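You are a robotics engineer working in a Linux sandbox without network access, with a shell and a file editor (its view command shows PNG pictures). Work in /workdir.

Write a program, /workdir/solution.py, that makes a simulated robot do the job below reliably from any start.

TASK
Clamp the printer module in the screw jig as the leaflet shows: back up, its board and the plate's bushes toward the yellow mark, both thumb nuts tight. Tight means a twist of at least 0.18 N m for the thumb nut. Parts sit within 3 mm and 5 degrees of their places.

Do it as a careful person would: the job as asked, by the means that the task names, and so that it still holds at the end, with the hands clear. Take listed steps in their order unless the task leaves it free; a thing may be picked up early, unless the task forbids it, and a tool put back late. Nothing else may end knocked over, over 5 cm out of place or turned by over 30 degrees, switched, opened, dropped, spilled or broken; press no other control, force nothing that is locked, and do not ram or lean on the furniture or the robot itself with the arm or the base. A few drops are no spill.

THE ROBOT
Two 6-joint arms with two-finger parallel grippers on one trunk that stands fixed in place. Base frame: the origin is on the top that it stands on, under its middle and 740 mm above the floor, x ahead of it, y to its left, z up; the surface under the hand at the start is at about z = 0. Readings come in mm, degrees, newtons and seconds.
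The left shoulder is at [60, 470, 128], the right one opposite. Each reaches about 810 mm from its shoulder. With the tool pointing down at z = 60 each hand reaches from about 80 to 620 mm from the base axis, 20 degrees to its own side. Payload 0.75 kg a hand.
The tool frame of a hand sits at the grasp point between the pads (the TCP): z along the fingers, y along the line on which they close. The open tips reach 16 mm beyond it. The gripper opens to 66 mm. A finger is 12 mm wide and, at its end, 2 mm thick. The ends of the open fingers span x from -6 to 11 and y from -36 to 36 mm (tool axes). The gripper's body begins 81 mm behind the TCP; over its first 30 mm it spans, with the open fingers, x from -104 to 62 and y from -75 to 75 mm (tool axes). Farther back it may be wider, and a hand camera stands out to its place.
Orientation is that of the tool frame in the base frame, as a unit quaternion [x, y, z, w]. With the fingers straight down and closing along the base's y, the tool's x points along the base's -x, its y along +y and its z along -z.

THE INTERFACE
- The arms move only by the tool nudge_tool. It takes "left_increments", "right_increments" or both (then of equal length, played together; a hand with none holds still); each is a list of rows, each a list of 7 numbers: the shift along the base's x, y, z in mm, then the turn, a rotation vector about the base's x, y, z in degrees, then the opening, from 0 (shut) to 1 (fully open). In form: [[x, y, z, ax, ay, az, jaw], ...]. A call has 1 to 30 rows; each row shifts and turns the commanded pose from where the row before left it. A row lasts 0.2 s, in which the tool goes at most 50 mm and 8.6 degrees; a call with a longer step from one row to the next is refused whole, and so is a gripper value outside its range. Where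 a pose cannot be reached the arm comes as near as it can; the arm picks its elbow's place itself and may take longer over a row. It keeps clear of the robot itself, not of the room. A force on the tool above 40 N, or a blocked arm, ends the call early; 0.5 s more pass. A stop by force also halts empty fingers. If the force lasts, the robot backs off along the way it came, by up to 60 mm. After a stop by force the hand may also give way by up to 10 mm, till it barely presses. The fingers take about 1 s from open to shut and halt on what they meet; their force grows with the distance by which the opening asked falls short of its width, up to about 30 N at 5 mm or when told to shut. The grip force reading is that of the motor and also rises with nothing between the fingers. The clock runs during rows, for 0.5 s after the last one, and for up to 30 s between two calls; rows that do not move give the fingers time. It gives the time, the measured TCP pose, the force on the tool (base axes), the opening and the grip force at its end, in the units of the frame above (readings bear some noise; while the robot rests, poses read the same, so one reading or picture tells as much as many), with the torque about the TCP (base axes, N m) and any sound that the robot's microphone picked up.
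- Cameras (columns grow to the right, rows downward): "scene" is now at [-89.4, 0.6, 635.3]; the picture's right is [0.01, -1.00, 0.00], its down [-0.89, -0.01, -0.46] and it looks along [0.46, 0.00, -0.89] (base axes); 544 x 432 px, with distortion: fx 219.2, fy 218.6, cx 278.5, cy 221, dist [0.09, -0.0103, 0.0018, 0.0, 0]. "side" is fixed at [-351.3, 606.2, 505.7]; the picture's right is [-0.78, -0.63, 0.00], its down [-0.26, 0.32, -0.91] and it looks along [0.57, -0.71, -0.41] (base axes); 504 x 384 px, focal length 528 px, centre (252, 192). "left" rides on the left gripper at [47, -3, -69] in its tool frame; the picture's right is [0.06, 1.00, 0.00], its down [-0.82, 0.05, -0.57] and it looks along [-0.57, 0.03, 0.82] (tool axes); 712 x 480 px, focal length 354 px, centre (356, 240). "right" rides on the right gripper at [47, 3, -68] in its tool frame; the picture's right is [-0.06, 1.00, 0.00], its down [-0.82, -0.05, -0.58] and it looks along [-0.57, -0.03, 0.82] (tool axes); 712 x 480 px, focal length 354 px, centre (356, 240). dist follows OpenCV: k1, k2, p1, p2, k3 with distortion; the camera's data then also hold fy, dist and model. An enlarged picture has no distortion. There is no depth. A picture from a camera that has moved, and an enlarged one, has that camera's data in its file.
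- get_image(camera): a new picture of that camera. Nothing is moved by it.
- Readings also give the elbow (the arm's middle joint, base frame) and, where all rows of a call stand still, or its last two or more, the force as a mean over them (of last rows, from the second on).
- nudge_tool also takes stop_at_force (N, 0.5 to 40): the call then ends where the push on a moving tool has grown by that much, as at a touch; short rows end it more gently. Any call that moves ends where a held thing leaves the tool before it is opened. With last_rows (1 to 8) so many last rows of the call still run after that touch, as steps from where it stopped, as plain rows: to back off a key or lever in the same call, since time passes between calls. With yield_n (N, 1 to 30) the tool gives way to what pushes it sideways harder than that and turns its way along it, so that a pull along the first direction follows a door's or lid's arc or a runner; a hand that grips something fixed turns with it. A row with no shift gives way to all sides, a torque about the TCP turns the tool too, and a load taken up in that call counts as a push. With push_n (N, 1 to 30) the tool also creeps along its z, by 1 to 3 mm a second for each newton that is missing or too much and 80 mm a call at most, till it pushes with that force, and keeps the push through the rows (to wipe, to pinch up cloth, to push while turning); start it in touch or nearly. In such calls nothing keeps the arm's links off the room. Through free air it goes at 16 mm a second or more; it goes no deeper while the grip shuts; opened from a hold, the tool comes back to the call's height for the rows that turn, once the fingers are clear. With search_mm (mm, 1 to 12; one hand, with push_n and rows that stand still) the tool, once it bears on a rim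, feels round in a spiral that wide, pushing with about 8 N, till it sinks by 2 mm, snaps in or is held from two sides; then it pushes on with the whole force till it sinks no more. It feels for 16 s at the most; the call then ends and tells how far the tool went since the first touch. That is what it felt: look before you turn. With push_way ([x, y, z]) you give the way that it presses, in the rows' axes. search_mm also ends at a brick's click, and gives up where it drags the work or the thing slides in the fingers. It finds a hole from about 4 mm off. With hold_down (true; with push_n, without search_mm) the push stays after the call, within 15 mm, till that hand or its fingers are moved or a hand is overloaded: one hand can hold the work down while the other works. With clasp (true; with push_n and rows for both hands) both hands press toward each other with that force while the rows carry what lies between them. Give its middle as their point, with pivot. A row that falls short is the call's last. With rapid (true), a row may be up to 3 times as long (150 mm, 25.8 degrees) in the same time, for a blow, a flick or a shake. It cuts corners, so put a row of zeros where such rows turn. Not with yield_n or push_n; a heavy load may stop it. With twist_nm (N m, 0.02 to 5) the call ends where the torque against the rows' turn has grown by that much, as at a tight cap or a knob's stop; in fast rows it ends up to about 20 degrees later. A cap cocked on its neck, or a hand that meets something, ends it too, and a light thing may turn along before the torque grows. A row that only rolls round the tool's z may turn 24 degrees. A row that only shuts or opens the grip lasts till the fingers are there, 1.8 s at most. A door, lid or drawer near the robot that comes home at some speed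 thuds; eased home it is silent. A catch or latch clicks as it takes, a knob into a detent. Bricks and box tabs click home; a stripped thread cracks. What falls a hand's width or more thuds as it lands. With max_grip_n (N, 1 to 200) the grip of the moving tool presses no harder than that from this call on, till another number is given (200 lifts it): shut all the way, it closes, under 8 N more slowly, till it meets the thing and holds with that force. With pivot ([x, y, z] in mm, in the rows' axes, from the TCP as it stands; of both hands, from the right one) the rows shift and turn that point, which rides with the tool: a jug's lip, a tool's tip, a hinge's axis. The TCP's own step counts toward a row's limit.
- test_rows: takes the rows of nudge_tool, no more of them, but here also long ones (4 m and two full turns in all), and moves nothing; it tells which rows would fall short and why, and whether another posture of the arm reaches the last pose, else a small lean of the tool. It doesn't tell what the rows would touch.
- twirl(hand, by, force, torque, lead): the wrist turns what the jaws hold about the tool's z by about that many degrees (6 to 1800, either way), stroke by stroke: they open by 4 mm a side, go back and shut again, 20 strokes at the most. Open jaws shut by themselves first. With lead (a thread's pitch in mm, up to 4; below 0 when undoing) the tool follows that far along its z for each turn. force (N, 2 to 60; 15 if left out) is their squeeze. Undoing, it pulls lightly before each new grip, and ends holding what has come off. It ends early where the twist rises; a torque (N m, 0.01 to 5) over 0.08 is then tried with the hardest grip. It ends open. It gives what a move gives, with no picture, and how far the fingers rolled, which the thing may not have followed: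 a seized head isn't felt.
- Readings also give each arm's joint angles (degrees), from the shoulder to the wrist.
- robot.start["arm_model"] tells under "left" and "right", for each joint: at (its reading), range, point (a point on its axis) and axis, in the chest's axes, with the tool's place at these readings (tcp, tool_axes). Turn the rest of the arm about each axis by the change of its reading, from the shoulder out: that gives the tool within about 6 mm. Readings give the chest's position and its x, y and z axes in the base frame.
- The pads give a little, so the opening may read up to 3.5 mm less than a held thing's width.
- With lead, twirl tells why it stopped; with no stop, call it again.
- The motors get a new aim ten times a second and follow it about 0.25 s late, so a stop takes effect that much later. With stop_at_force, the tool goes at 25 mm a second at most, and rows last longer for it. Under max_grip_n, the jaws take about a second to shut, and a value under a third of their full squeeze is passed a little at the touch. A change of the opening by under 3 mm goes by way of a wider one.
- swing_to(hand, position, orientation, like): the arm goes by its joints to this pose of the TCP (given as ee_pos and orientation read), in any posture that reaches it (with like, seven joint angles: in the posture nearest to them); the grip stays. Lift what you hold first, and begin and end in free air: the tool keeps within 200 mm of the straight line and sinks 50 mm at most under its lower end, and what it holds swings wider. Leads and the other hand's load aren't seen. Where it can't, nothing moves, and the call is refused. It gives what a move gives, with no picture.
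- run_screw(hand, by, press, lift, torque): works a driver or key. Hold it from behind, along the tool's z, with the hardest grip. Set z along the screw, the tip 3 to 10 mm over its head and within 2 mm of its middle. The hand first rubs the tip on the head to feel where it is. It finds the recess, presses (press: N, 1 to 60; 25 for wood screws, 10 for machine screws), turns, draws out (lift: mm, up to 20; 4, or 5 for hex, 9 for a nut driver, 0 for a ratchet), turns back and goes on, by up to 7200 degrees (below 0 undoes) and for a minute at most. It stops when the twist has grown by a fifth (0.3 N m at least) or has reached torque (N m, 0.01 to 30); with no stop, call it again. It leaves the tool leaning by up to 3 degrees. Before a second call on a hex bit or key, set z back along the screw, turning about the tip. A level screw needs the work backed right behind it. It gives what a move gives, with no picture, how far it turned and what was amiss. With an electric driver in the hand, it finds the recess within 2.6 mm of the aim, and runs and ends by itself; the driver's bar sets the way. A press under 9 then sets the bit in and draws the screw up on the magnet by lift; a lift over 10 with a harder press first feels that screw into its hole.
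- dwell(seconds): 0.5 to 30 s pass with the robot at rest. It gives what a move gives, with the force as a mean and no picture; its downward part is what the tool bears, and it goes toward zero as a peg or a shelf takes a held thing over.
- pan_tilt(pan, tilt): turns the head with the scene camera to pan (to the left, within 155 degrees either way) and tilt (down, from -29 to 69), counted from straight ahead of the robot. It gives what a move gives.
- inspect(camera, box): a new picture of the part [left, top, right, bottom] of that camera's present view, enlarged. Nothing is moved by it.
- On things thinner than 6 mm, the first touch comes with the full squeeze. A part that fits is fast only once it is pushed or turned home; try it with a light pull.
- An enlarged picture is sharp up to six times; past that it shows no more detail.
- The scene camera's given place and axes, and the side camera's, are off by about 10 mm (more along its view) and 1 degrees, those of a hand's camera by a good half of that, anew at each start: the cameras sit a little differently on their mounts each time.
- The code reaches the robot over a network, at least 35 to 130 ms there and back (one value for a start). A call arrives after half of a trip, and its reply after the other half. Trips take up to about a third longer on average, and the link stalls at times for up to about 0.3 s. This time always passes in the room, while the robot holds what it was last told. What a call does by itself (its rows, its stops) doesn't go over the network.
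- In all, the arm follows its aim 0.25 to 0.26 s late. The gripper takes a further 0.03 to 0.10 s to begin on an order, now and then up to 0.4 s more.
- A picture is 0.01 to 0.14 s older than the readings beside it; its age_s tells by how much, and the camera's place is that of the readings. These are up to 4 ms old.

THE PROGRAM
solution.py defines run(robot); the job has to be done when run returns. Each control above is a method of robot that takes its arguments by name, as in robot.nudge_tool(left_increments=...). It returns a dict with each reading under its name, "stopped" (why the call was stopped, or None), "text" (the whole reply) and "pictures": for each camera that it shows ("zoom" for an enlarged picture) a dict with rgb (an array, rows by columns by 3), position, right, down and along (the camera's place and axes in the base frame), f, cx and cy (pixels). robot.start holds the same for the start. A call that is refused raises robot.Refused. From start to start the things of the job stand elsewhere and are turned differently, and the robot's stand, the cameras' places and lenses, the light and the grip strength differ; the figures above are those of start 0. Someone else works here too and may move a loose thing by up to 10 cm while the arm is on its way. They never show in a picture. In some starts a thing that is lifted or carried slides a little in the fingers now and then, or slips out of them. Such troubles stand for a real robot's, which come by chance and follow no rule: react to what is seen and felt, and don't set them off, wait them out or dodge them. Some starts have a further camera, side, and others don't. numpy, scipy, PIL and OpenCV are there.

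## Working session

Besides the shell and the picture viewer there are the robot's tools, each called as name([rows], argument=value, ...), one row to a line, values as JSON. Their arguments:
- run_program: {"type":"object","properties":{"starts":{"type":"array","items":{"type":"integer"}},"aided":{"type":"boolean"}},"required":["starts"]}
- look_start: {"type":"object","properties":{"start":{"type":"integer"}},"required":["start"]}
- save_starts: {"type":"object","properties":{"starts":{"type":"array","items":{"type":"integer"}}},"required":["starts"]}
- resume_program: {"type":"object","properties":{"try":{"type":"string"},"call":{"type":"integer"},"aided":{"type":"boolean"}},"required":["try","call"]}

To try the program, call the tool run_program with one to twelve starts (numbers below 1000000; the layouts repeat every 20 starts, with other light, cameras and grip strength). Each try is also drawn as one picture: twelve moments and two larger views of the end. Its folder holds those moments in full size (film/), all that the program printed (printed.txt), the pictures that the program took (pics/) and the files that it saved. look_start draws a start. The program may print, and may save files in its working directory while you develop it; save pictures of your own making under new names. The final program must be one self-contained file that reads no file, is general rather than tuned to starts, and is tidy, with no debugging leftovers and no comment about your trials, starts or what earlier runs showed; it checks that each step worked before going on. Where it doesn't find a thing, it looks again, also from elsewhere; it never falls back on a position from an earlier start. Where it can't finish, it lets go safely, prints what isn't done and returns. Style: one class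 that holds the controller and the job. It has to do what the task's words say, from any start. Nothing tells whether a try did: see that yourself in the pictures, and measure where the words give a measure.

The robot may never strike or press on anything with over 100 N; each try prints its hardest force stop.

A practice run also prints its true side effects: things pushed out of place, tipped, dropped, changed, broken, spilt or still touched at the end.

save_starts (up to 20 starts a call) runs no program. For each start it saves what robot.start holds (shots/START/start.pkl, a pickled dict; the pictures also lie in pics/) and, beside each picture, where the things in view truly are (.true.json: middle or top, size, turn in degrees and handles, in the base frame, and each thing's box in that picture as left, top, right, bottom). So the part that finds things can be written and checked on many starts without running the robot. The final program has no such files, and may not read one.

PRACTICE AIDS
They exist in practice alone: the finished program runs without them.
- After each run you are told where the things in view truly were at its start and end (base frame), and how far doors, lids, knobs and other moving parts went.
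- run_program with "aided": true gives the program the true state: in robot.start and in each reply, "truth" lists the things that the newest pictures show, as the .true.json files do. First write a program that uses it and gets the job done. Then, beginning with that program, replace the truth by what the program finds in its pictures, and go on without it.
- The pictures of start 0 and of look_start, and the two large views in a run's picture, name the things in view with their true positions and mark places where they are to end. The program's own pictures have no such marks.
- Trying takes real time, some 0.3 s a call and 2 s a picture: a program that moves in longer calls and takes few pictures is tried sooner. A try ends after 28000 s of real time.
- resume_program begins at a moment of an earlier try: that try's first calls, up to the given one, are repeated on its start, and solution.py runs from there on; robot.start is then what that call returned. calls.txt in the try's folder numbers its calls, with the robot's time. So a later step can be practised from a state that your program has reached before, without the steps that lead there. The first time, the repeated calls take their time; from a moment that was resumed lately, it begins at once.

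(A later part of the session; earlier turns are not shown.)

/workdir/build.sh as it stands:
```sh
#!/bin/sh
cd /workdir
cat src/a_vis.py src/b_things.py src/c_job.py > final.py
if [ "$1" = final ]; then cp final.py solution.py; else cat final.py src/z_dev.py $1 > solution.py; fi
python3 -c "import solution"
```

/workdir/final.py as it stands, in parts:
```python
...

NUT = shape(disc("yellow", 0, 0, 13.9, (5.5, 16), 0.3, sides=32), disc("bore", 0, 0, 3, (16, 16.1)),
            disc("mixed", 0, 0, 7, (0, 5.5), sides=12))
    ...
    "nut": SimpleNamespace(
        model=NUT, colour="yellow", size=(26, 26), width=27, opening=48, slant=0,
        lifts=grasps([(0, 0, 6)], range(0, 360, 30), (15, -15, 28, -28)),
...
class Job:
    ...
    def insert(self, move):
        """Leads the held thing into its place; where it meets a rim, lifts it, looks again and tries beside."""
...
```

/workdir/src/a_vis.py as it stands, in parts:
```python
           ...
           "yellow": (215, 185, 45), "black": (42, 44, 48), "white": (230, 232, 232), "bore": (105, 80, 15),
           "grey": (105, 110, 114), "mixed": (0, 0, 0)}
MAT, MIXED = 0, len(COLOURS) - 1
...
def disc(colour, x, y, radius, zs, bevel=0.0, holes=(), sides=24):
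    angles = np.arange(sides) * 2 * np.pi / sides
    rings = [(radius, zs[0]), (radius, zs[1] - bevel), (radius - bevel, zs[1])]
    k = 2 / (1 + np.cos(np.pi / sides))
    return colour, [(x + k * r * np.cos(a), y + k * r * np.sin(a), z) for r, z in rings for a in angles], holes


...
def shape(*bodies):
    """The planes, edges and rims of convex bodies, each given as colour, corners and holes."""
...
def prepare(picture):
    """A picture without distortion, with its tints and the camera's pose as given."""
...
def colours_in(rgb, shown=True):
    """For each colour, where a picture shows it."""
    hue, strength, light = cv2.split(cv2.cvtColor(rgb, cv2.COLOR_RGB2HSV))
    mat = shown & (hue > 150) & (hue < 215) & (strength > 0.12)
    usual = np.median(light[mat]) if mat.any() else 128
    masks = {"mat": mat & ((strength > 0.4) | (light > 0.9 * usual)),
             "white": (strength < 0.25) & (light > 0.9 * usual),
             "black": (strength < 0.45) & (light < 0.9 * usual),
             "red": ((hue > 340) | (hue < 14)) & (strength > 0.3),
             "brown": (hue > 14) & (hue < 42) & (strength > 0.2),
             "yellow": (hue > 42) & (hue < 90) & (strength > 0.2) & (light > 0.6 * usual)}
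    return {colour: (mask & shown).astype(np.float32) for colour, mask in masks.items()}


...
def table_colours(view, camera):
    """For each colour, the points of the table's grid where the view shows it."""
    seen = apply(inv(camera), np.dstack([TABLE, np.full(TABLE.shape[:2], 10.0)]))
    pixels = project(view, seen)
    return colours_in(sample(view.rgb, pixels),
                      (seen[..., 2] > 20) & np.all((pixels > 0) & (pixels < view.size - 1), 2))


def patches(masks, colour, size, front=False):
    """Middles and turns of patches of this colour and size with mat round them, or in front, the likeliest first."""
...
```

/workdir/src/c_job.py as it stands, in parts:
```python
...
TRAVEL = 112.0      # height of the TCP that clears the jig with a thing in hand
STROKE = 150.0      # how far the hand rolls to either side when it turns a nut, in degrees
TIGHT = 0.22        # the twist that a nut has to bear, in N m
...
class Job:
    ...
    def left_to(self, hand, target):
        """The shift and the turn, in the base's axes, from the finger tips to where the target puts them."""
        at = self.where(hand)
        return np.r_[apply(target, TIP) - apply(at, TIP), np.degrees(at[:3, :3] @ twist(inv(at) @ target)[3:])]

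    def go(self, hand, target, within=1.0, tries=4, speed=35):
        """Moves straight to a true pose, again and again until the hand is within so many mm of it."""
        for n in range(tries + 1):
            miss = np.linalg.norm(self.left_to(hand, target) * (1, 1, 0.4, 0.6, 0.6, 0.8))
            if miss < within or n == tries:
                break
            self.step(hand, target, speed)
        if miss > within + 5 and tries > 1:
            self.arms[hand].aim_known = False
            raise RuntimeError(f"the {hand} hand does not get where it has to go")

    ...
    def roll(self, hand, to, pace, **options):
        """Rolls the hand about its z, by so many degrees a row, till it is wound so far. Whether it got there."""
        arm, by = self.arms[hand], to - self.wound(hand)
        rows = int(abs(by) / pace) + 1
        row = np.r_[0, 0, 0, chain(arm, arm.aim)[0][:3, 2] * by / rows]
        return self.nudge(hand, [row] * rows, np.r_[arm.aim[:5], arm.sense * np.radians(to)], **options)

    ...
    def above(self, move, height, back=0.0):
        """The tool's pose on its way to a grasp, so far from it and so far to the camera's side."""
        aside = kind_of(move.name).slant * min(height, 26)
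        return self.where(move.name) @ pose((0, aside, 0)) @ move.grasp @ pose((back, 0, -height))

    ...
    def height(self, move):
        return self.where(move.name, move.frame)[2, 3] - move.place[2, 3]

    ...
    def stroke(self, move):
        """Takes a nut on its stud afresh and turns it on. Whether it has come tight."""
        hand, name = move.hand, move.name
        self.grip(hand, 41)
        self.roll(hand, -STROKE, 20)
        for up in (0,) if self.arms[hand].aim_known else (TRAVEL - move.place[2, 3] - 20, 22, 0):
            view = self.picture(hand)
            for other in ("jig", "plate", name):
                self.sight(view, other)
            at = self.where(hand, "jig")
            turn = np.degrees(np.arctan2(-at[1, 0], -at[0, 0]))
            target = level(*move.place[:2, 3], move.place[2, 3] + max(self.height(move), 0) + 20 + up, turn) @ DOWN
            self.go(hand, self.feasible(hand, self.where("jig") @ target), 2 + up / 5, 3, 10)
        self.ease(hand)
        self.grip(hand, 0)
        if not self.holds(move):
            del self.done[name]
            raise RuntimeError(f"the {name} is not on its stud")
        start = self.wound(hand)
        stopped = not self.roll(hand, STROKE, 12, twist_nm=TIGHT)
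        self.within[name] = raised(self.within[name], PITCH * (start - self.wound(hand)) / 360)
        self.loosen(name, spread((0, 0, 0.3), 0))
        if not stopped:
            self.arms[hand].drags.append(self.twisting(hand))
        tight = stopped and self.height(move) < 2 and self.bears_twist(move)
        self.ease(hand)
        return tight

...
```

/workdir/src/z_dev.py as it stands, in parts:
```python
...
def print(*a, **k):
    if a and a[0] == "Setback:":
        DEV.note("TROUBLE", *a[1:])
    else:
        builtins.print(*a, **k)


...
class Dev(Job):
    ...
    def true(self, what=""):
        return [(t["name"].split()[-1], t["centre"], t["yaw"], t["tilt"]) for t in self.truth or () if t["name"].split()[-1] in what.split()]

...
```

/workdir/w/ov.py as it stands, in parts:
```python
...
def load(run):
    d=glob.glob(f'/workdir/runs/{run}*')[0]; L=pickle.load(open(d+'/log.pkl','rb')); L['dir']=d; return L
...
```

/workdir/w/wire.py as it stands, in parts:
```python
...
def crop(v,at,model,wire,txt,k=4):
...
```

View /workdir/w/m.png

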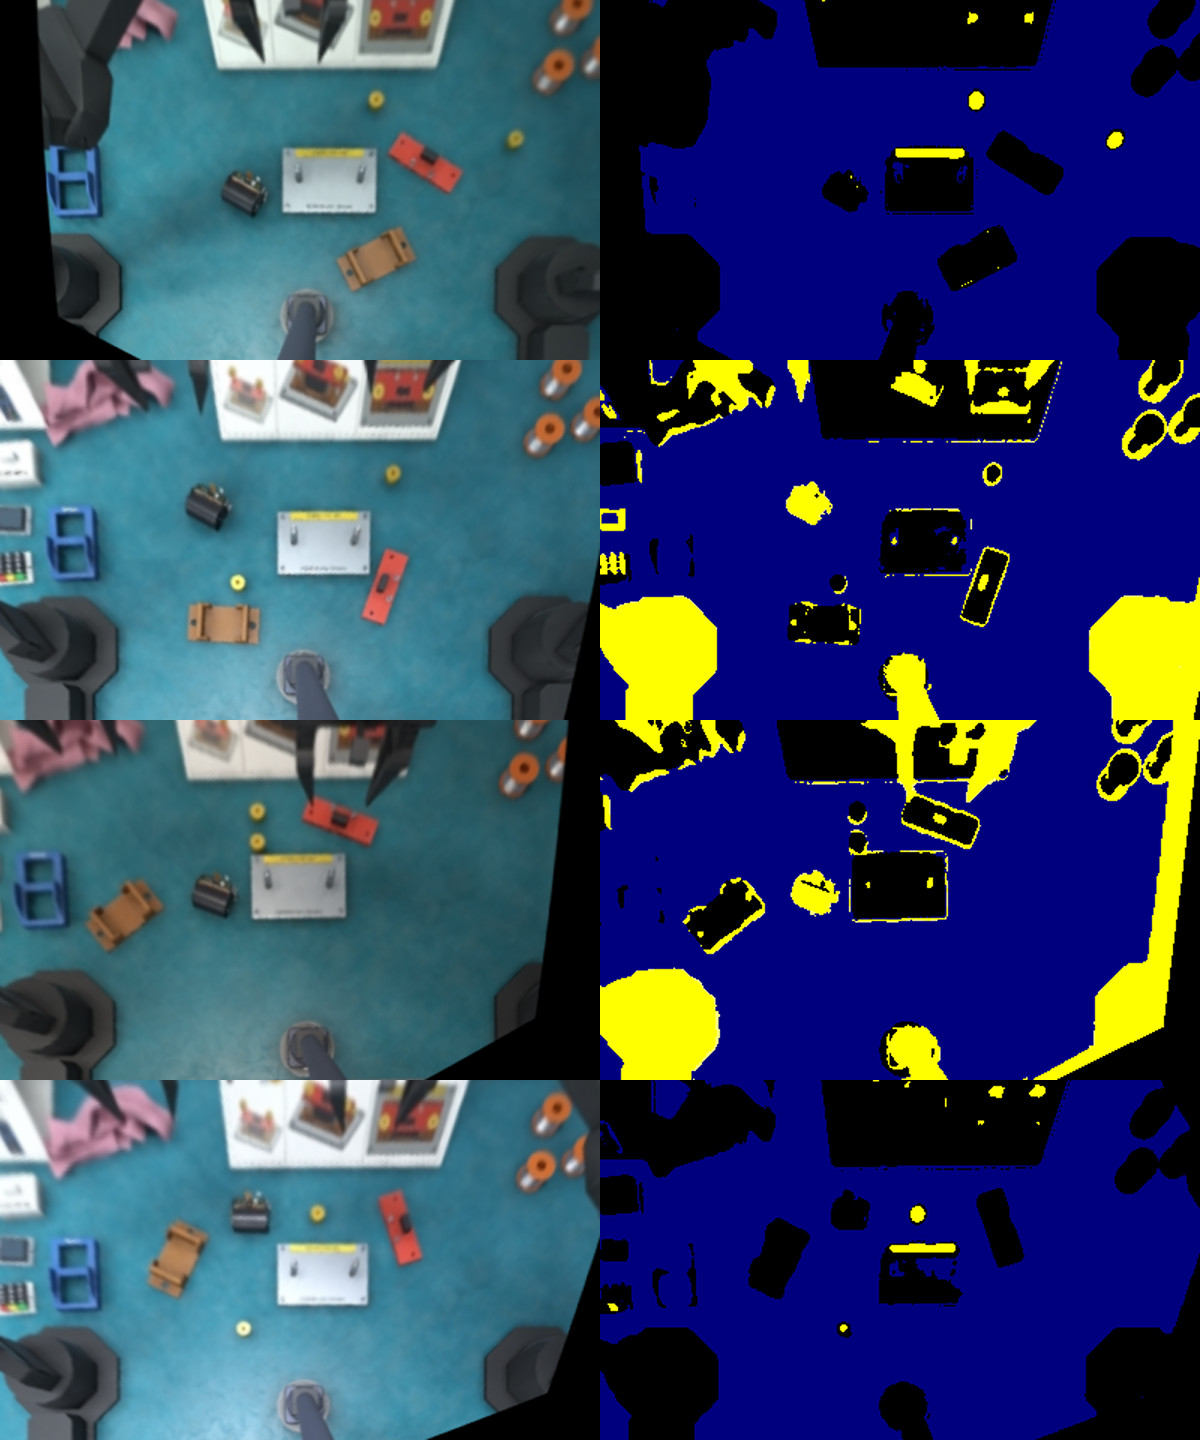

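```bash
cd /workdir; python3 - <<'EOF'
p='src/a_vis.py'; s=open(p).read()
s=s.replace('''           "grey": (105, 110, 114), "mixed": (0, 0, 0)}''','''           "grey": (105, 110, 114), "brass": (215, 185, 45), "mixed": (0, 0, 0)}''')
s=s.replace('''    return {colour: (mask & shown)''','''    glare = (hue > 35) & (hue < 150) & (strength > 0.03) & (light > 1.1 * usual)
    masks["brass"] = masks["yellow"] | glare
    return {colour: (mask & shown)''')
open(p,'w').write(s)
p='src/b_things.py'; s=open(p).read()
s=s.replace('NUT = shape(disc("yellow"','NUT = shape(disc("brass"').replace('model=NUT, colour="yellow"','model=NUT, colour="brass"')
open(p,'w').write(s)
EOF
./build.sh; cat > w/masks3.py <<'EOF'
import sys,glob,pickle,json; sys.path.insert(0,'.'); sys.path.insert(0,'w')
import final as S, numpy as np, cv2
from mont import mont
np.set_printoptions(precision=2,suppress=True,linewidth=200)
rows=[]
for d in sorted(glob.glob('shots/*'),key=lambda p:int(p[6:])):
    st=pickle.load(open(d+'/start.pkl','rb')); v=S.prepare(st['pictures']['scene'])
    T=json.load(open(d+'/pics/000_scene.true.json'))['things']
    m=S.table_colours(v,v.given); P=S.patches(m,'brass',(26,26))
    for t in T:
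        if t['name'].endswith('nut'):
            c=np.array(t['centre']); rank=[i for i,p in enumerate(P) if np.hypot(p[0]-c[0],p[1]-c[1])<55]
            b=t['box']; crop=v.rgb[b[1]:b[3]+1,b[0]:b[2]+1].reshape(-1,3); top=crop[np.argsort(-crop.sum(1))[:15]].mean(0)
            hsv=cv2.cvtColor(np.float32([[top]]),cv2.COLOR_RGB2HSV)[0,0]
            rows.append((hsv[1],d[6:],rank[:1],top.round(),hsv))
rows.sort(key=lambda r:r[0])
for r in rows[:12]: print(*r[1:])
print([r[1:3] for r in rows if r[2] not in ([0],[1])])
EOF
python3 w/masks3.py
```

```text
157 [1] [252. 253. 217.] [ 60.94   0.14 252.69]
152 [1] [248. 251. 204.] [ 63.24   0.19 250.89]
117 [0] [251. 246. 204.] [ 53.53   0.19 251.05]
126 [0] [243. 248. 191.] [ 65.67   0.23 248.12]
132 [1] [248. 251. 184.] [ 63.51   0.27 251.43]
12 [0] [244. 242. 177.] [ 58.61   0.28 243.6 ]
146 [0] [238. 251. 178.] [ 70.81   0.29 250.64]
17 [0] [193. 193. 135.] [ 59.22   0.3  193.42]
100 [1] [236. 237. 165.] [ 61.12   0.3  237.47]
157 [0] [252. 253. 176.] [ 60.46   0.3  252.61]
117 [1] [246. 242. 156.] [ 56.86   0.37 246.4 ]
106 [0] [233. 236. 142.] [ 62.32   0.4  236.44]
[]
```

```bash
cd /workdir; python3 - <<'EOF'
p='src/c_job.py'; s=open(p).read()
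old='''        """Moves straight to a true pose, again and again until the hand is within so many mm of it."""
        for n in range(tries + 1):
            miss = np.linalg.norm(self.left_to(hand, target) * (1, 1, 0.4, 0.6, 0.6, 0.8))
'''
new='''        """Moves straight to a true pose, again and again until the hand is within so many mm, or a little above."""
        for n in range(tries + 1):
            left = self.left_to(hand, target)
            miss = np.linalg.norm(left * (1, 1, 0.4 if left[2] < 0 else 1, 0.6, 0.6, 0.8))
'''
assert old in s; s=s.replace(old,new)
old='''        self.roll(hand, -STROKE, 20)
'''
new='''        self.roll(hand, -STROKE, 20, twist_nm=TIGHT)
'''
assert old in s; s=s.replace(old,new)
old='max(self.height(move), 0) + 20 + up'
assert old in s; s=s.replace(old,'max(self.height(move), 0) + 22 + up')
s=s.replace('(TRAVEL - move.place[2, 3] - 20, 22, 0)','(TRAVEL - move.place[2, 3] - 22, 20, 0)')
open(p,'w').write(s)
EOF
./build.sh; grep -n "def stroke" -A28 src/c_job.py; awk -F'[][|]' '$2>=200 && $2<=290' runs/018_start44/notes.txt | grep -E "PLAN|placed|slid|TROUBLE|true" | cut -c1-200; grep placed runs/018_*/notes.txt | cut -c1-130
```

```text
675:    def stroke(self, move):
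676-        """Takes a nut on its stud afresh and turns it on. Whether it has come tight."""
677-        hand, name = move.hand, move.name
678-        self.grip(hand, 41)
679-        self.roll(hand, -STROKE, 20, twist_nm=TIGHT)
680-        for up in (0,) if self.arms[hand].aim_known else (TRAVEL - move.place[2, 3] - 22, 20, 0):
681-            view = self.picture(hand)
682-            for other in ("jig", "plate", name):
683-                self.sight(view, other)
684-            at = self.where(hand, "jig")
685-            turn = np.degrees(np.arctan2(-at[1, 0], -at[0, 0]))
686-            target = level(*move.place[:2, 3], move.place[2, 3] + max(self.height(move), 0) + 22 + up, turn) @ DOWN
687-            self.go(hand, self.feasible(hand, self.where("jig") @ target), 2 + up / 5, 3, 10)
688-        self.ease(hand)
689-        self.grip(hand, 0)
690-        if not self.holds(move):
691-            del self.done[name]
692-            raise RuntimeError(f"the {name} is not on its stud")
693-        start = self.wound(hand)
694-        stopped = not self.roll(hand, STROKE, 12, twist_nm=TIGHT)
695-        self.within[name] = raised(self.within[name], PITCH * (start - self.wound(hand)) / 360)
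696-        self.loosen(name, spread((0, 0, 0.3), 0))
697-        if not stopped:
698-            self.arms[hand].drags.append(self.twisting(hand))
699-        tight = stopped and self.height(move) < 2 and self.bears_twist(move)
700-        self.ease(hand)
701-        return tight
702-
703-    def twisting(self, hand):
[205|304]   slid in [ 0.54 -0.01  0.58 -0.28 -0.26  0.09]
[210|309] placed module True [ 0.36 -0.52  0.94 -0.21  0.07  0.07]
[210|309] PLAN plate [ 190.67 -245.97   -0.01] right cost 0.27 grasp [ 0.   3.4 26. ] [-0. -1. -0.] to jig [ 0.   0.  49.5] 0.4s
[229|342]   true [('plate', [264.0, -33.0, 94.0], -90.0, 0)] est [256.18 -32.17  82.88] off [-57.7  -57.3   33.43  -0.14  -0.11   0.04]
[231|345]   true [('plate', [265.0, -146.0, 89.0], -90.0, 0)] est [ 256.62 -145.38   77.72] off [ 55.57 -57.1   28.23  -0.13  -0.1    0.1 ]
[233|348]   true [('plate', [322.0, -90.0, 88.0], -90.0, 0)] est [313.45 -89.57  77.31] off [-0.16 -0.12 27.8  -0.23 -0.26  0.03]
[235|350]   true [('plate', [322.0, -91.0, 77.0], -90.0, 0)] est [313.88 -90.46  66.32] off [ 0.72  0.3  16.81 -0.2  -0.06  0.07]
[247|368]   slid in [-0.6   0.22 -0.2   0.14 -0.17  0.19]
[252|374] placed plate True [-0.28  0.3  -0.24 -0.5  -0.04  0.17]
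[252|374] PLAN nut 1 [ 352.3  -231.65   -0.  ] right cost 1.23 grasp [ 0.  0. 20.] [-0.87 -0.5  -0.  ] to jig [-58.    0.   55.5] 2.6s
[270|404]   true [('nut', [430.0, -131.0, 8.0], 49.0, 0), ('nut', [276.0, -32.0, 96.0], -57.0, 1)] est [275.15 -31.6   88.33] off [24.79 29.38 32.86  0.06 -0.01 -0.35]
[272|407]   true [('nut', [430.0, -131.0, 8.0], 49.0, 0), ('nut', [343.0, -60.0, 90.0], -57.0, 1)] est [341.76 -59.89  81.01] off [-39.67  -3.51  25.48   0.51   0.01   0.03]
[274|409]   true [('nut', [430.0, -131.0, 8.0], 49.0, 0), ('nut', [315.0, -33.0, 88.0], -57.0, 1)] est [313.25 -32.61  80.05] off [-0.45  0.83 24.55  0.31 -0.05  0.03]
[276|411]   true [('nut', [430.0, -131.0, 8.0], 49.0, 0), ('nut', [315.0, -33.0, 72.0], -57.0, 1)] est [313.34 -32.21  63.84] off [-0.2   0.5   8.33  0.6   0.07  0.03]
runs/018_start28/notes.txt:[85|119] placed nest True [ 0.19 -0.45 -0.4   0.22 -0.53 -0.05]
runs/018_start28/notes.txt:[129|180] placed module True [ 0.04 -0.36  0.99 -0.27  0.76 -0.05]
runs/018_start28/notes.txt:[174|247] placed plate True [-0.45  0.09 -0.26 -0.56  0.11 -0.02]
runs/018_start29/notes.txt:[92|138] placed nest True [ 0.46 -0.04  0.74 -0.08  0.14 -0.05]
runs/018_start29/notes.txt:[137|200] placed module True [-0.28 -0.96  1.42  0.04  0.41  0.01]
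runs/018_start29/notes.txt:[235|337] placed plate True [-0.71 -0.28  0.04 -0.57 -0.09 -0.18]
runs/018_start31/notes.txt:[65|95] placed nest True [ 0.35  0.26  1.02 -0.05  0.27  0.09]
runs/018_start31/notes.txt:[102|145] placed module True [-0.64 -0.13  1.38  0.19  0.13  0.02]
runs/018_start31/notes.txt:[142|208] placed plate True [-0.16  0.63  0.05  0.17  0.25 -0.11]
runs/018_start35/notes.txt:[86|123] placed nest True [ 0.75 -0.34  1.16 -0.34  0.67  0.12]
runs/018_start35/notes.txt:[130|184] placed module True [-0.54  0.11  0.75 -0.23  0.12  0.42]
runs/018_start35/notes.txt:[182|260] placed plate True [-0.43  0.36  0.1  -0.14  0.17  0.02]
runs/018_start36/notes.txt:[59|77] placed nest True [ 0.34 -0.61 -0.5  -0.59 -0.22  0.  ]
runs/018_start36/notes.txt:[100|136] placed module False [ 1.32  1.5   0.22  0.23 -0.22 -0.43]
runs/018_start36/notes.txt:[109|153] placed module True [ 1.12  1.36  0.66  0.25  0.03 -0.31]
runs/018_start36/notes.txt:[151|218] placed plate True [ 0.11  0.73 -0.36 -0.34  0.04 -0.07]
runs/018_start37/notes.txt:[66|97] placed nest True [-0.06 -0.19  0.07 -0.34  0.14  0.05]
runs/018_start37/notes.txt:[106|157] placed module False [ 2.45  0.69  0.23 -0.07 -0.3   0.  ]
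runs/018_start37/notes.txt:[115|175] placed module False [ 2.35  0.62  0.53 -0.05  0.01  0.23]
runs/018_start37/notes.txt:[144|215] placed module True [-0.19 -0.36  0.74 -0.19  0.06 -0.  ]
runs/018_start37/notes.txt:[189|282] placed plate True [-0.75  0.58 -0.3  -0.25  0.    0.03]
runs/018_start38/notes.txt:[61|85] placed nest True [-0.54 -0.67 -0.13 -0.08 -0.01 -0.03]
runs/018_start38/notes.txt:[103|144] placed module True [ 1.41  1.07  0.06 -0.35  0.41 -0.11]
runs/018_start38/notes.txt:[144|205] placed plate True [-0.62  0.11 -0.45 -0.2   0.1   0.05]
runs/018_start42/notes.txt:[66|124] placed nest True [ 0.27 -0.18  0.45 -0.39  0.3   0.25]
runs/018_start42/notes.txt:[104|177] placed module True [ 0.38 -0.22  1.05 -0.35 -0.23 -0.07]
runs/018_start42/notes.txt:[141|236] placed plate True [-0.33 -0.    0.11  0.12  0.01 -0.14]
runs/018_start44/notes.txt:[67|99] placed nest True [-0.36  0.5   0.28  0.25  0.03 -0.07]
runs/018_start44/notes.txt:[129|192] placed module False [ 2.42  1.01  0.56 -0.17  0.77  0.11]
runs/018_start44/notes.txt:[138|210] placed module False [ 2.89  1.4   0.95  0.2  -0.21  0.1 ]
runs/018_start44/notes.txt:[171|257] placed module False [ 2.56 -0.87  0.65 -0.38 -0.1   0.09]
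runs/018_start44/notes.txt:[178|265] placed module False [ 2.63 -0.81  0.86 -0.1  -0.14  0.1 ]
runs/018_start44/notes.txt:[210|309] placed module True [ 0.36 -0.52  0.94 -0.21  0.07  0.07]
runs/018_start44/notes.txt:[252|374] placed plate True [-0.28  0.3  -0.24 -0.5  -0.04  0.17]
runs/018_start46/notes.txt:[154|207] placed nest True [ 0.26 -0.63 -0.46 -0.97  0.52 -0.28]
runs/018_start46/notes.txt:[191|261] placed module True [-0.32 -0.21  0.65 -0.01 -0.03 -0.2 ]
runs/018_start46/notes.txt:[256|357] placed plate True [-0.35  0.22  0.32  0.02 -0.2   0.09]
runs/018_start52/notes.txt:[86|121] placed nest True [-0.22  0.04  0.75  0.18 -0.37  0.2 ]
runs/018_start52/notes.txt:[125|175] placed module True [-0.16  0.76  0.38  0.11 -0.07  0.01]
runs/018_start52/notes.txt:[165|238] placed plate True [-0.18 -0.03 -0.16 -0.22 -0.06 -0.05]
runs/018_start53/notes.txt:[67|90] placed nest True [ 0.35  0.25  0.44 -0.09  0.09  0.2 ]
runs/018_start53/notes.txt:[107|145] placed module True [ 0.51 -0.21  0.74 -0.11  0.6  -0.14]
runs/018_start53/notes.txt:[148|206] placed plate True [-0.2  -0.16  0.07 -1.18  0.14 -0.07]
```

run_program(starts=[117,152,157,136,138,126,146,100,103,105,119,114], aided=true)

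```text
start 117: the program ran to its end; ended at 829 s after 501 calls; force stops 0; side effects: none; picture: runs/022_start117/film.png
truly, at the start (base frame, mm): module nest middle [205.0, 250.0, 11.0], turned -18.0 degrees; bare printer module middle [431.0, 126.0, 16.0], turned 54.0 degrees; guide plate middle [483.0, -328.0, 11.0], turned -104.0 degrees; thumb nut middle [141.0, -125.0, 8.0], turned 167.0 degrees; thumb nut middle [163.0, 33.0, 8.0], turned 12.0 degrees; screw jig leaflet middle [616.0, -8.0, 133.0], turned -94.0 degrees; solder reel middle [515.0, -460.0, 15.0], turned 130.0 degrees; top case middle [315.0, 450.0, 16.0], turned -88.0 degrees; pink display cloth middle [594.0, 388.0, 20.0]; solder reel middle [545.0, -550.0, 15.0], turned 90.0 degrees; solder reel middle [625.0, -490.0, 15.0], turned 170.0 degrees
truly, at the end (base frame, mm): module nest middle [315.0, -40.0, 23.0], turned 90.0 degrees; bare printer module middle [318.0, -41.0, 33.0], turned 90.0 degrees; guide plate middle [323.0, -40.0, 60.0], turned -90.0 degrees; thumb nut middle [315.0, -98.0, 63.0], turned -101.0 degrees; thumb nut middle [315.0, 18.0, 63.0], turned -46.0 degrees; top case middle [315.0, 450.0, 16.0], turned -88.0 degrees; solder reel middle [515.0, -460.0, 15.0], turned 130.0 degrees; display middle [365.0, 575.0, 5.0], turned -93.0 degrees; keypad middle [270.0, 575.0, 7.0], turned -85.0 degrees; printer cover middle [465.0, 560.0, 18.0], turned -86.0 degrees; pink display cloth middle [594.0, 388.0, 20.0]; solder reel middle [545.0, -550.0, 15.0], turned 90.0 degrees; solder reel middle [625.0, -490.0, 15.0], turned 170.0 degrees; bottom case middle [345.0, 710.0, 25.0], turned -90.0 degrees
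The module is clamped and both nuts are tight.
troubles ['the left arm was stopped', 'the right arm was stopped', 'the nut 1 is not where it was', 'the nut 1 is not where it was', 'the nut 1 is not where it was', 'the nut 1 is not where it was', 'the nut 1 is not where it was', 'the nut 1 is not where it was', 'the nut 1 is not where it was']

start 152: the program ran to its end; ended at 603 s after 356 calls; force stops 0; side effects: none; picture: runs/022_start152/film.png
truly, at the start (base frame, mm): module nest middle [299.0, 249.0, 11.0], turned -26.0 degrees; bare printer module middle [380.0, 103.0, 16.0], turned 89.0 degrees; guide plate middle [361.0, -196.0, 11.0], turned 18.0 degrees; thumb nut middle [156.0, 116.0, 8.0], turned -154.0 degrees; thumb nut middle [383.0, -30.0, 8.0], turned -121.0 degrees; screw jig leaflet middle [578.0, -65.0, 133.0], turned -89.0 degrees; pink display cloth middle [544.0, 388.0, 20.0]; top case middle [265.0, 450.0, 16.0], turned -88.0 degrees; printer cover middle [415.0, 560.0, 18.0], turned -86.0 degrees; display middle [315.0, 575.0, 5.0], turned -93.0 degrees; keypad middle [220.0, 575.0, 7.0], turned -85.0 degrees
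truly, at the end (base frame, mm): module nest middle [265.0, -40.0, 23.0], turned 90.0 degrees; bare printer module middle [267.0, -42.0, 33.0], turned 90.0 degrees; guide plate middle [272.0, -40.0, 60.0], turned -90.0 degrees; thumb nut middle [265.0, 18.0, 63.0], turned -71.0 degrees; thumb nut middle [265.0, -98.0, 63.0], turned -32.0 degrees; top case middle [265.0, 450.0, 16.0], turned -88.0 degrees; solder reel middle [465.0, -460.0, 15.0], turned 130.0 degrees; pink display cloth middle [544.0, 388.0, 20.0]; printer cover middle [415.0, 560.0, 18.0], turned -86.0 degrees; display middle [315.0, 575.0, 5.0], turned -93.0 degrees; solder reel middle [495.0, -550.0, 15.0], turned 90.0 degrees; keypad middle [220.0, 575.0, 7.0], turned -85.0 degrees; solder reel middle [575.0, -490.0, 15.0], turned 170.0 degrees; screw jig leaflet middle [578.0, -65.0, 133.0], turned -89.0 degrees; bottom case middle [295.0, 710.0, 25.0], turned -90.0 degrees; terminal leaflet middle [589.0, 710.0, 133.0], turned -90.0 degrees
The module is clamped and both nuts are tight.
troubles []

start 157: the program ran to its end; ended at 710 s after 440 calls; force stops 0; side effects: none; picture: runs/022_start157/film.png
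truly, at the start (base frame, mm): module nest middle [205.0, 250.0, 11.0], turned -18.0 degrees; bare printer module middle [431.0, 126.0, 16.0], turned 54.0 degrees; guide plate middle [483.0, -328.0, 11.0], turned -104.0 degrees; thumb nut middle [141.0, -125.0, 8.0], turned 167.0 degrees; thumb nut middle [163.0, 33.0, 8.0], turned 12.0 degrees; screw jig leaflet middle [616.0, -8.0, 133.0], turned -94.0 degrees; top case middle [315.0, 450.0, 16.0], turned -88.0 degrees; pink display cloth middle [594.0, 388.0, 20.0]
truly, at the end (base frame, mm): 
Not done: the nut 1 is not in the jig
troubles ['the nut 1 is not where it was', 'the nut 1 is not where it was', 'the nut 1 is not where it was', 'the right arm was stopped', 'the nut 1 is not where it was', 'the right arm was stopped', 'the nut 1 is not where it was', 'the fingers do not get round the nut 1', 'the nut 1 is not where it was', 'the nut 1 is not where it was', 'the nut 1 is not in the hand as it should be', 'the nut 1 is not where it was']

start 136: the program ran to its end; ended at 930 s after 607 calls; force stops 0; side effects: none; picture: runs/022_start136/film.png
truly, at the start (base frame, mm): module nest middle [118.0, -133.0, 11.0], turned 117.0 degrees; bare printer module middle [239.0, 122.0, 16.0], turned 61.0 degrees; guide plate middle [303.0, -226.0, 11.0], turned 58.0 degrees; thumb nut middle [342.0, -393.0, 8.0], turned 119.0 degrees; thumb nut middle [414.0, -127.0, 8.0], turned 144.0 degrees; screw jig leaflet middle [578.0, -33.0, 133.0], turned -89.0 degrees; solder reel middle [465.0, -460.0, 15.0], turned 130.0 degrees; solder reel middle [495.0, -550.0, 15.0], turned 90.0 degrees; solder reel middle [575.0, -490.0, 15.0], turned 170.0 degrees
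truly, at the end (base frame, mm): module nest middle [265.0, -40.0, 23.0], turned 90.0 degrees; bare printer module middle [268.0, -42.0, 33.0], turned 90.0 degrees; guide plate middle [272.0, -40.0, 60.0], turned -90.0 degrees; thumb nut middle [265.0, -98.0, 63.0], turned -125.0 degrees; thumb nut middle [265.0, 18.0, 63.0], turned -118.0 degrees; top case middle [265.0, 450.0, 16.0], turned -88.0 degrees; solder reel middle [465.0, -460.0, 15.0], turned 130.0 degrees; pink display cloth middle [544.0, 388.0, 20.0]; printer cover middle [415.0, 560.0, 18.0], turned -86.0 degrees; display middle [315.0, 575.0, 5.0], turned -93.0 degrees; keypad middle [220.0, 575.0, 7.0], turned -85.0 degrees; solder reel middle [495.0, -550.0, 15.0], turned 90.0 degrees; solder reel middle [575.0, -490.0, 15.0], turned 170.0 degrees; bottom case middle [295.0, 710.0, 25.0], turned -90.0 degrees; screw jig leaflet middle [578.0, -33.0, 133.0], turned -89.0 degrees
The module is clamped and both nuts are tight.
troubles ['the nest does not go into its place', 'the left hand cannot reach where it has to go']

start 138: the program ran to its end; ended at 701 s after 433 calls; force stops 0; side effects: none; picture: runs/022_start138/film.png
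truly, at the start (base frame, mm): module nest middle [268.0, 347.0, 11.0], turned 128.0 degrees; bare printer module middle [298.0, 170.0, 16.0], turned 69.0 degrees; guide plate middle [445.0, -73.0, 11.0], turned -112.0 degrees; thumb nut middle [455.0, 86.0, 8.0], turned -137.0 degrees; thumb nut middle [397.0, 87.0, 8.0], turned 99.0 degrees; top case middle [315.0, 500.0, 16.0], turned -88.0 degrees; pink display cloth middle [594.0, 438.0, 20.0]; screw jig leaflet middle [624.0, 10.0, 133.0], turned -90.0 degrees; printer cover middle [465.0, 610.0, 18.0], turned -86.0 degrees; display middle [365.0, 625.0, 5.0], turned -93.0 degrees; keypad middle [270.0, 625.0, 7.0], turned -85.0 degrees
truly, at the end (base frame, mm): module nest middle [315.0, 10.0, 23.0], turned -90.0 degrees; bare printer module middle [317.0, 9.0, 33.0], turned 90.0 degrees; guide plate middle [322.0, 10.0, 60.0], turned -90.0 degrees; thumb nut middle [315.0, 68.0, 63.0], turned -82.0 degrees; thumb nut middle [315.0, -48.0, 63.0], turned 27.0 degrees; top case middle [315.0, 500.0, 16.0], turned -88.0 degrees; solder reel middle [515.0, -410.0, 15.0], turned 130.0 degrees; solder reel middle [545.0, -500.0, 15.0], turned 90.0 degrees; pink display cloth middle [594.0, 438.0, 20.0]; display middle [365.0, 625.0, 5.0], turned -93.0 degrees; printer cover middle [465.0, 610.0, 18.0], turned -86.0 degrees; keypad middle [270.0, 625.0, 7.0], turned -85.0 degrees; solder reel middle [625.0, -440.0, 15.0], turned 170.0 degrees; bottom case middle [345.0, 760.0, 25.0], turned -90.0 degrees
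solution.py:204: RuntimeWarning: invalid value encountered in divide
  change=change / np.sum(change ** 2, 1)[:, None])
The module is clamped and both nuts are tight.
troubles ['the nest is not where it was', 'the right arm was stopped']

start 126: the program ran to its end; ended at 572 s after 347 calls; force stops 0; side effects: none; picture: runs/022_start126/film.png
truly, at the start (base frame, mm): module nest middle [110.0, 156.0, 11.0], turned 87.0 degrees; bare printer module middle [334.0, 184.0, 16.0], turned 62.0 degrees; guide plate middle [183.0, -161.0, 11.0], turned 161.0 degrees; thumb nut middle [187.0, 127.0, 8.0], turned 52.0 degrees; thumb nut middle [395.0, -173.0, 8.0], turned -177.0 degrees; screw jig leaflet middle [566.0, -49.0, 133.0], turned -90.0 degrees; top case middle [265.0, 450.0, 16.0], turned -88.0 degrees; pink display cloth middle [544.0, 388.0, 20.0]
truly, at the end (base frame, mm): module nest middle [265.0, -40.0, 23.0], turned 90.0 degrees; bare printer module middle [267.0, -42.0, 33.0], turned 90.0 degrees; guide plate middle [272.0, -40.0, 60.0], turned -90.0 degrees; thumb nut middle [265.0, 18.0, 63.0], turned 144.0 degrees; thumb nut middle [265.0, -98.0, 63.0], turned -78.0 degrees; top case middle [265.0, 450.0, 16.0], turned -88.0 degrees; solder reel middle [465.0, -460.0, 15.0], turned 130.0 degrees; pink display cloth middle [544.0, 388.0, 20.0]; printer cover middle [415.0, 560.0, 18.0], turned -86.0 degrees; display middle [315.0, 575.0, 5.0], turned -93.0 degrees; solder reel middle [495.0, -550.0, 15.0], turned 90.0 degrees; keypad middle [220.0, 575.0, 7.0], turned -85.0 degrees; solder reel middle [575.0, -490.0, 15.0], turned 170.0 degrees; bottom case middle [295.0, 710.0, 25.0], turned -90.0 degrees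; screw jig leaflet middle [566.0, -49.0, 133.0], turned -90.0 degrees; terminal leaflet middle [589.0, 710.0, 133.0], turned -90.0 degrees
solution.py:204: RuntimeWarning: invalid value encountered in divide
  change=change / np.sum(change ** 2, 1)[:, None])
The module is clamped and both nuts are tight.
troubles []

start 146: the program ran to its end; ended at 561 s after 341 calls; force stops 0; side effects: none; picture: runs/022_start146/film.png
truly, at the start (base frame, mm): module nest middle [110.0, 156.0, 11.0], turned 87.0 degrees; bare printer module middle [334.0, 184.0, 16.0], turned 62.0 degrees; guide plate middle [183.0, -161.0, 11.0], turned 161.0 degrees; thumb nut middle [187.0, 127.0, 8.0], turned 52.0 degrees; thumb nut middle [395.0, -173.0, 8.0], turned -177.0 degrees; screw jig leaflet middle [566.0, -49.0, 133.0], turned -90.0 degrees; top case middle [265.0, 450.0, 16.0], turned -88.0 degrees; pink display cloth middle [544.0, 388.0, 20.0]; solder reel middle [465.0, -460.0, 15.0], turned 130.0 degrees
truly, at the end (base frame, mm): module nest middle [265.0, -40.0, 23.0], turned 90.0 degrees; bare printer module middle [268.0, -42.0, 33.0], turned 91.0 degrees; guide plate middle [273.0, -39.0, 60.0], turned -90.0 degrees; thumb nut middle [265.0, 18.0, 63.0], turned 120.0 degrees; thumb nut middle [265.0, -98.0, 63.0], turned -68.0 degrees; top case middle [265.0, 450.0, 16.0], turned -88.0 degrees; solder reel middle [465.0, -460.0, 15.0], turned 130.0 degrees; pink display cloth middle [544.0, 388.0, 20.0]; printer cover middle [415.0, 560.0, 18.0], turned -86.0 degrees; display middle [315.0, 575.0, 5.0], turned -93.0 degrees; solder reel middle [495.0, -550.0, 15.0], turned 90.0 degrees; keypad middle [220.0, 575.0, 7.0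], turned -85.0 degrees; solder reel middle [575.0, -490.0, 15.0], turned 170.0 degrees; bottom case middle [295.0, 710.0, 25.0], turned -90.0 degrees; screw jig leaflet middle [566.0, -49.0, 133.0], turned -90.0 degrees; terminal leaflet middle [589.0, 710.0, 133.0], turned -90.0 degrees
The module is clamped and both nuts are tight.
troubles []

start 100: the program ran to its end; ended at 598 s after 364 calls; force stops 0; side effects: none; picture: runs/022_start100/film.png
truly, at the start (base frame, mm): module nest middle [175.0, 164.0, 11.0], turned -137.0 degrees; bare printer module middle [300.0, 241.0, 16.0], turned 87.0 degrees; guide plate middle [329.0, -197.0, 11.0], turned -39.0 degrees; thumb nut middle [115.0, -110.0, 8.0], turned 167.0 degrees; thumb nut middle [367.0, -42.0, 8.0], turned 12.0 degrees; screw jig leaflet middle [531.0, 17.0, 133.0], turned -91.0 degrees; solder reel middle [465.0, -410.0, 15.0], turned 130.0 degrees; pink display cloth middle [544.0, 438.0, 20.0]; top case middle [265.0, 500.0, 16.0], turned -88.0 degrees
truly, at the end (base frame, mm): module nest middle [265.0, 10.0, 23.0], turned -90.0 degrees; bare printer module middle [268.0, 10.0, 33.0], turned 90.0 degrees; guide plate middle [273.0, 11.0, 60.0], turned -90.0 degrees; thumb nut middle [265.0, 68.0, 63.0], turned -83.0 degrees; thumb nut middle [265.0, -48.0, 63.0], turned 114.0 degrees; solder reel middle [465.0, -410.0, 15.0], turned 130.0 degrees; top case middle [265.0, 500.0, 16.0], turned -88.0 degrees; pink display cloth middle [544.0, 438.0, 20.0]; solder reel middle [495.0, -500.0, 15.0], turned 90.0 degrees; solder reel middle [575.0, -440.0, 15.0], turned 170.0 degrees; printer cover middle [415.0, 610.0, 18.0], turned -86.0 degrees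; display middle [315.0, 625.0, 5.0], turned -93.0 degrees; keypad middle [220.0, 625.0, 7.0], turned -85.0 degrees; screw jig leaflet middle [531.0, 17.0, 133.0], turned -91.0 degrees
The module is clamped and both nuts are tight.
troubles []

start 103: the program ran to its end; ended at 704 s after 439 calls; force stops 0; side effects: none; picture: runs/022_start103/film.png
truly, at the start (base frame, mm): module nest middle [124.0, 164.0, 11.0], turned 31.0 degrees; bare printer module middle [308.0, 234.0, 16.0], turned 98.0 degrees; guide plate middle [371.0, -293.0, 11.0], turned -91.0 degrees; thumb nut middle [367.0, -37.0, 8.0], turned 35.0 degrees; thumb nut middle [302.0, -234.0, 8.0], turned -59.0 degrees; screw jig leaflet middle [547.0, 16.0, 133.0], turned -94.0 degrees; solder reel middle [465.0, -410.0, 15.0], turned 130.0 degrees
truly, at the end (base frame, mm): module nest middle [265.0, 10.0, 23.0], turned 90.0 degrees; bare printer module middle [268.0, 10.0, 33.0], turned 91.0 degrees; guide plate middle [272.0, 11.0, 60.0], turned -90.0 degrees; thumb nut middle [265.0, 68.0, 63.0], turned 131.0 degrees; thumb nut middle [265.0, -48.0, 63.0], turned 39.0 degrees; solder reel middle [465.0, -410.0, 15.0], turned 130.0 degrees; top case middle [265.0, 500.0, 16.0], turned -88.0 degrees; pink display cloth middle [544.0, 438.0, 20.0]; solder reel middle [495.0, -500.0, 15.0], turned 90.0 degrees; printer cover middle [415.0, 610.0, 18.0], turned -86.0 degrees; solder reel middle [575.0, -440.0, 15.0], turned 170.0 degrees; display middle [315.0, 625.0, 5.0], turned -93.0 degrees; keypad middle [220.0, 625.0, 7.0], turned -85.0 degrees; screw jig leaflet middle [547.0, 16.0, 133.0], turned -94.0 degrees
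The module is clamped and both nuts are tight.
troubles ['the nest is not where it was', 'the left arm was stopped', 'the left arm was stopped']

start 105: the program ran to its end; ended at 603 s after 384 calls; force stops 0; side effects: none; picture: runs/022_start105/film.png
truly, at the start (base frame, mm): module nest middle [224.0, 147.0, 11.0], turned 37.0 degrees; bare printer module middle [437.0, 139.0, 16.0], turned 76.0 degrees; guide plate middle [419.0, -169.0, 11.0], turned 114.0 degrees; thumb nut middle [444.0, 44.0, 8.0], turned -86.0 degrees; thumb nut middle [322.0, -151.0, 8.0], turned -79.0 degrees; screw jig leaflet middle [617.0, 38.0, 133.0], turned -92.0 degrees; solder reel middle [515.0, -410.0, 15.0], turned 130.0 degrees; top case middle [315.0, 500.0, 16.0], turned -88.0 degrees
truly, at the end (base frame, mm): module nest middle [315.0, 10.0, 23.0], turned 90.0 degrees; bare printer module middle [318.0, 12.0, 33.0], turned 90.0 degrees; guide plate middle [323.0, 10.0, 60.0], turned -90.0 degrees; thumb nut middle [315.0, 68.0, 63.0], turned -22.0 degrees; thumb nut middle [315.0, -48.0, 63.0], turned 11.0 degrees; top case middle [315.0, 500.0, 16.0], turned -88.0 degrees; solder reel middle [515.0, -410.0, 15.0], turned 130.0 degrees; solder reel middle [545.0, -500.0, 15.0], turned 90.0 degrees; pink display cloth middle [594.0, 438.0, 20.0]; display middle [365.0, 625.0, 5.0], turned -93.0 degrees; printer cover middle [465.0, 610.0, 18.0], turned -86.0 degrees; keypad middle [270.0, 625.0, 7.0], turned -85.0 degrees; solder reel middle [625.0, -440.0, 15.0], turned 170.0 degrees
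The module is clamped and both nuts are tight.
troubles []

start 119: the program ran to its end; ended at 711 s after 455 calls; force stops 0; side effects: none; picture: runs/022_start119/film.png
truly, at the start (base frame, mm): module nest middle [94.0, 181.0, 11.0], turned 125.0 degrees; bare printer module middle [243.0, 102.0, 16.0], turned 108.0 degrees; guide plate middle [275.0, -447.0, 11.0], turned 82.0 degrees; thumb nut middle [250.0, -248.0, 8.0], turned -54.0 degrees; thumb nut middle [316.0, -22.0, 8.0], turned 148.0 degrees; printer cover middle [365.0, 510.0, 18.0], turned -86.0 degrees; solder reel middle [415.0, -510.0, 15.0], turned 130.0 degrees; terminal leaflet middle [538.0, 660.0, 133.0], turned -90.0 degrees; pink display cloth middle [494.0, 338.0, 20.0]; display middle [265.0, 525.0, 5.0], turned -93.0 degrees; top case middle [215.0, 400.0, 16.0], turned -88.0 degrees; solder reel middle [525.0, -540.0, 15.0], turned 170.0 degrees; solder reel middle [445.0, -600.0, 15.0], turned 90.0 degrees; keypad middle [170.0, 525.0, 7.0], turned -85.0 degrees; bottom case middle [245.0, 660.0, 25.0], turned -90.0 degrees; screw jig leaflet middle [504.0, -60.0, 133.0], turned -92.0 degrees
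truly, at the end (base frame, mm): module nest middle [215.0, -90.0, 23.0], turned 90.0 degrees; bare printer module middle [219.0, -92.0, 33.0], turned 90.0 degrees; guide plate middle [222.0, -89.0, 60.0], turned -90.0 degrees; thumb nut middle [215.0, -148.0, 63.0], turned 39.0 degrees; thumb nut middle [215.0, -32.0, 63.0], turned -123.0 degrees; printer cover middle [365.0, 510.0, 18.0], turned -86.0 degrees; top case middle [215.0, 400.0, 16.0], turned -88.0 degrees; pink display cloth middle [494.0, 338.0, 20.0]; solder reel middle [415.0, -510.0, 15.0], turned 130.0 degrees; display middle [265.0, 525.0, 5.0], turned -93.0 degrees; keypad middle [170.0, 525.0, 7.0], turned -85.0 degrees; solder reel middle [525.0, -540.0, 15.0], turned 170.0 degrees; solder reel middle [445.0, -600.0, 15.0], turned 90.0 degrees; terminal leaflet middle [538.0, 660.0, 133.0], turned -90.0 degrees; screw jig leaflet middle [504.0, -60.0, 133.0], turned -92.0 degrees; bottom case middle [245.0, 660.0, 25.0], turned -90.0 degrees
The module is clamped and both nuts are tight.
troubles ['the plate does not go into its place']

start 114: the program ran to its end; ended at 757 s after 440 calls; force stops 0; side effects: none; picture: runs/022_start114/film.png
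truly, at the start (base frame, mm): module nest middle [257.0, 183.0, 11.0], turned -76.0 degrees; bare printer module middle [413.0, 117.0, 16.0], turned 69.0 degrees; guide plate middle [169.0, -314.0, 11.0], turned 13.0 degrees; thumb nut middle [395.0, -295.0, 8.0], turned -55.0 degrees; thumb nut middle [341.0, -226.0, 8.0], turned 165.0 degrees; solder reel middle [515.0, -510.0, 15.0], turned 130.0 degrees; screw jig leaflet middle [615.0, -57.0, 133.0], turned -89.0 degrees; solder reel middle [545.0, -600.0, 15.0], turned 90.0 degrees; solder reel middle [625.0, -540.0, 15.0], turned 170.0 degrees; top case middle [315.0, 400.0, 16.0], turned -88.0 degrees
truly, at the end (base frame, mm): module nest middle [315.0, -90.0, 23.0], turned 90.0 degrees; bare printer module middle [318.0, -90.0, 33.0], turned 90.0 degrees; guide plate middle [323.0, -89.0, 60.0], turned -90.0 degrees; thumb nut middle [315.0, -148.0, 63.0], turned 47.0 degrees; thumb nut middle [315.0, -32.0, 63.0], turned -95.0 degrees; top case middle [315.0, 400.0, 16.0], turned -88.0 degrees; display middle [365.0, 525.0, 5.0], turned -93.0 degrees; keypad middle [270.0, 525.0, 7.0], turned -85.0 degrees; printer cover middle [465.0, 510.0, 18.0], turned -86.0 degrees; solder reel middle [515.0, -510.0, 15.0], turned 130.0 degrees; pink display cloth middle [594.0, 338.0, 20.0]; bottom case middle [345.0, 660.0, 25.0], turned -90.0 degrees; solder reel middle [545.0, -600.0, 15.0], turned 90.0 degrees; solder reel middle [625.0, -540.0, 15.0], turned 170.0 degrees; screw jig leaflet middle [615.0, -57.0, 133.0], turned -89.0 degrees; terminal leaflet middle [638.0, 660.0, 133.0], turned -90.0 degrees
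The module is clamped and both nuts are tight.
troubles ['the module is not where it was', 'the module is not where it was', 'the module is not where it was']
```

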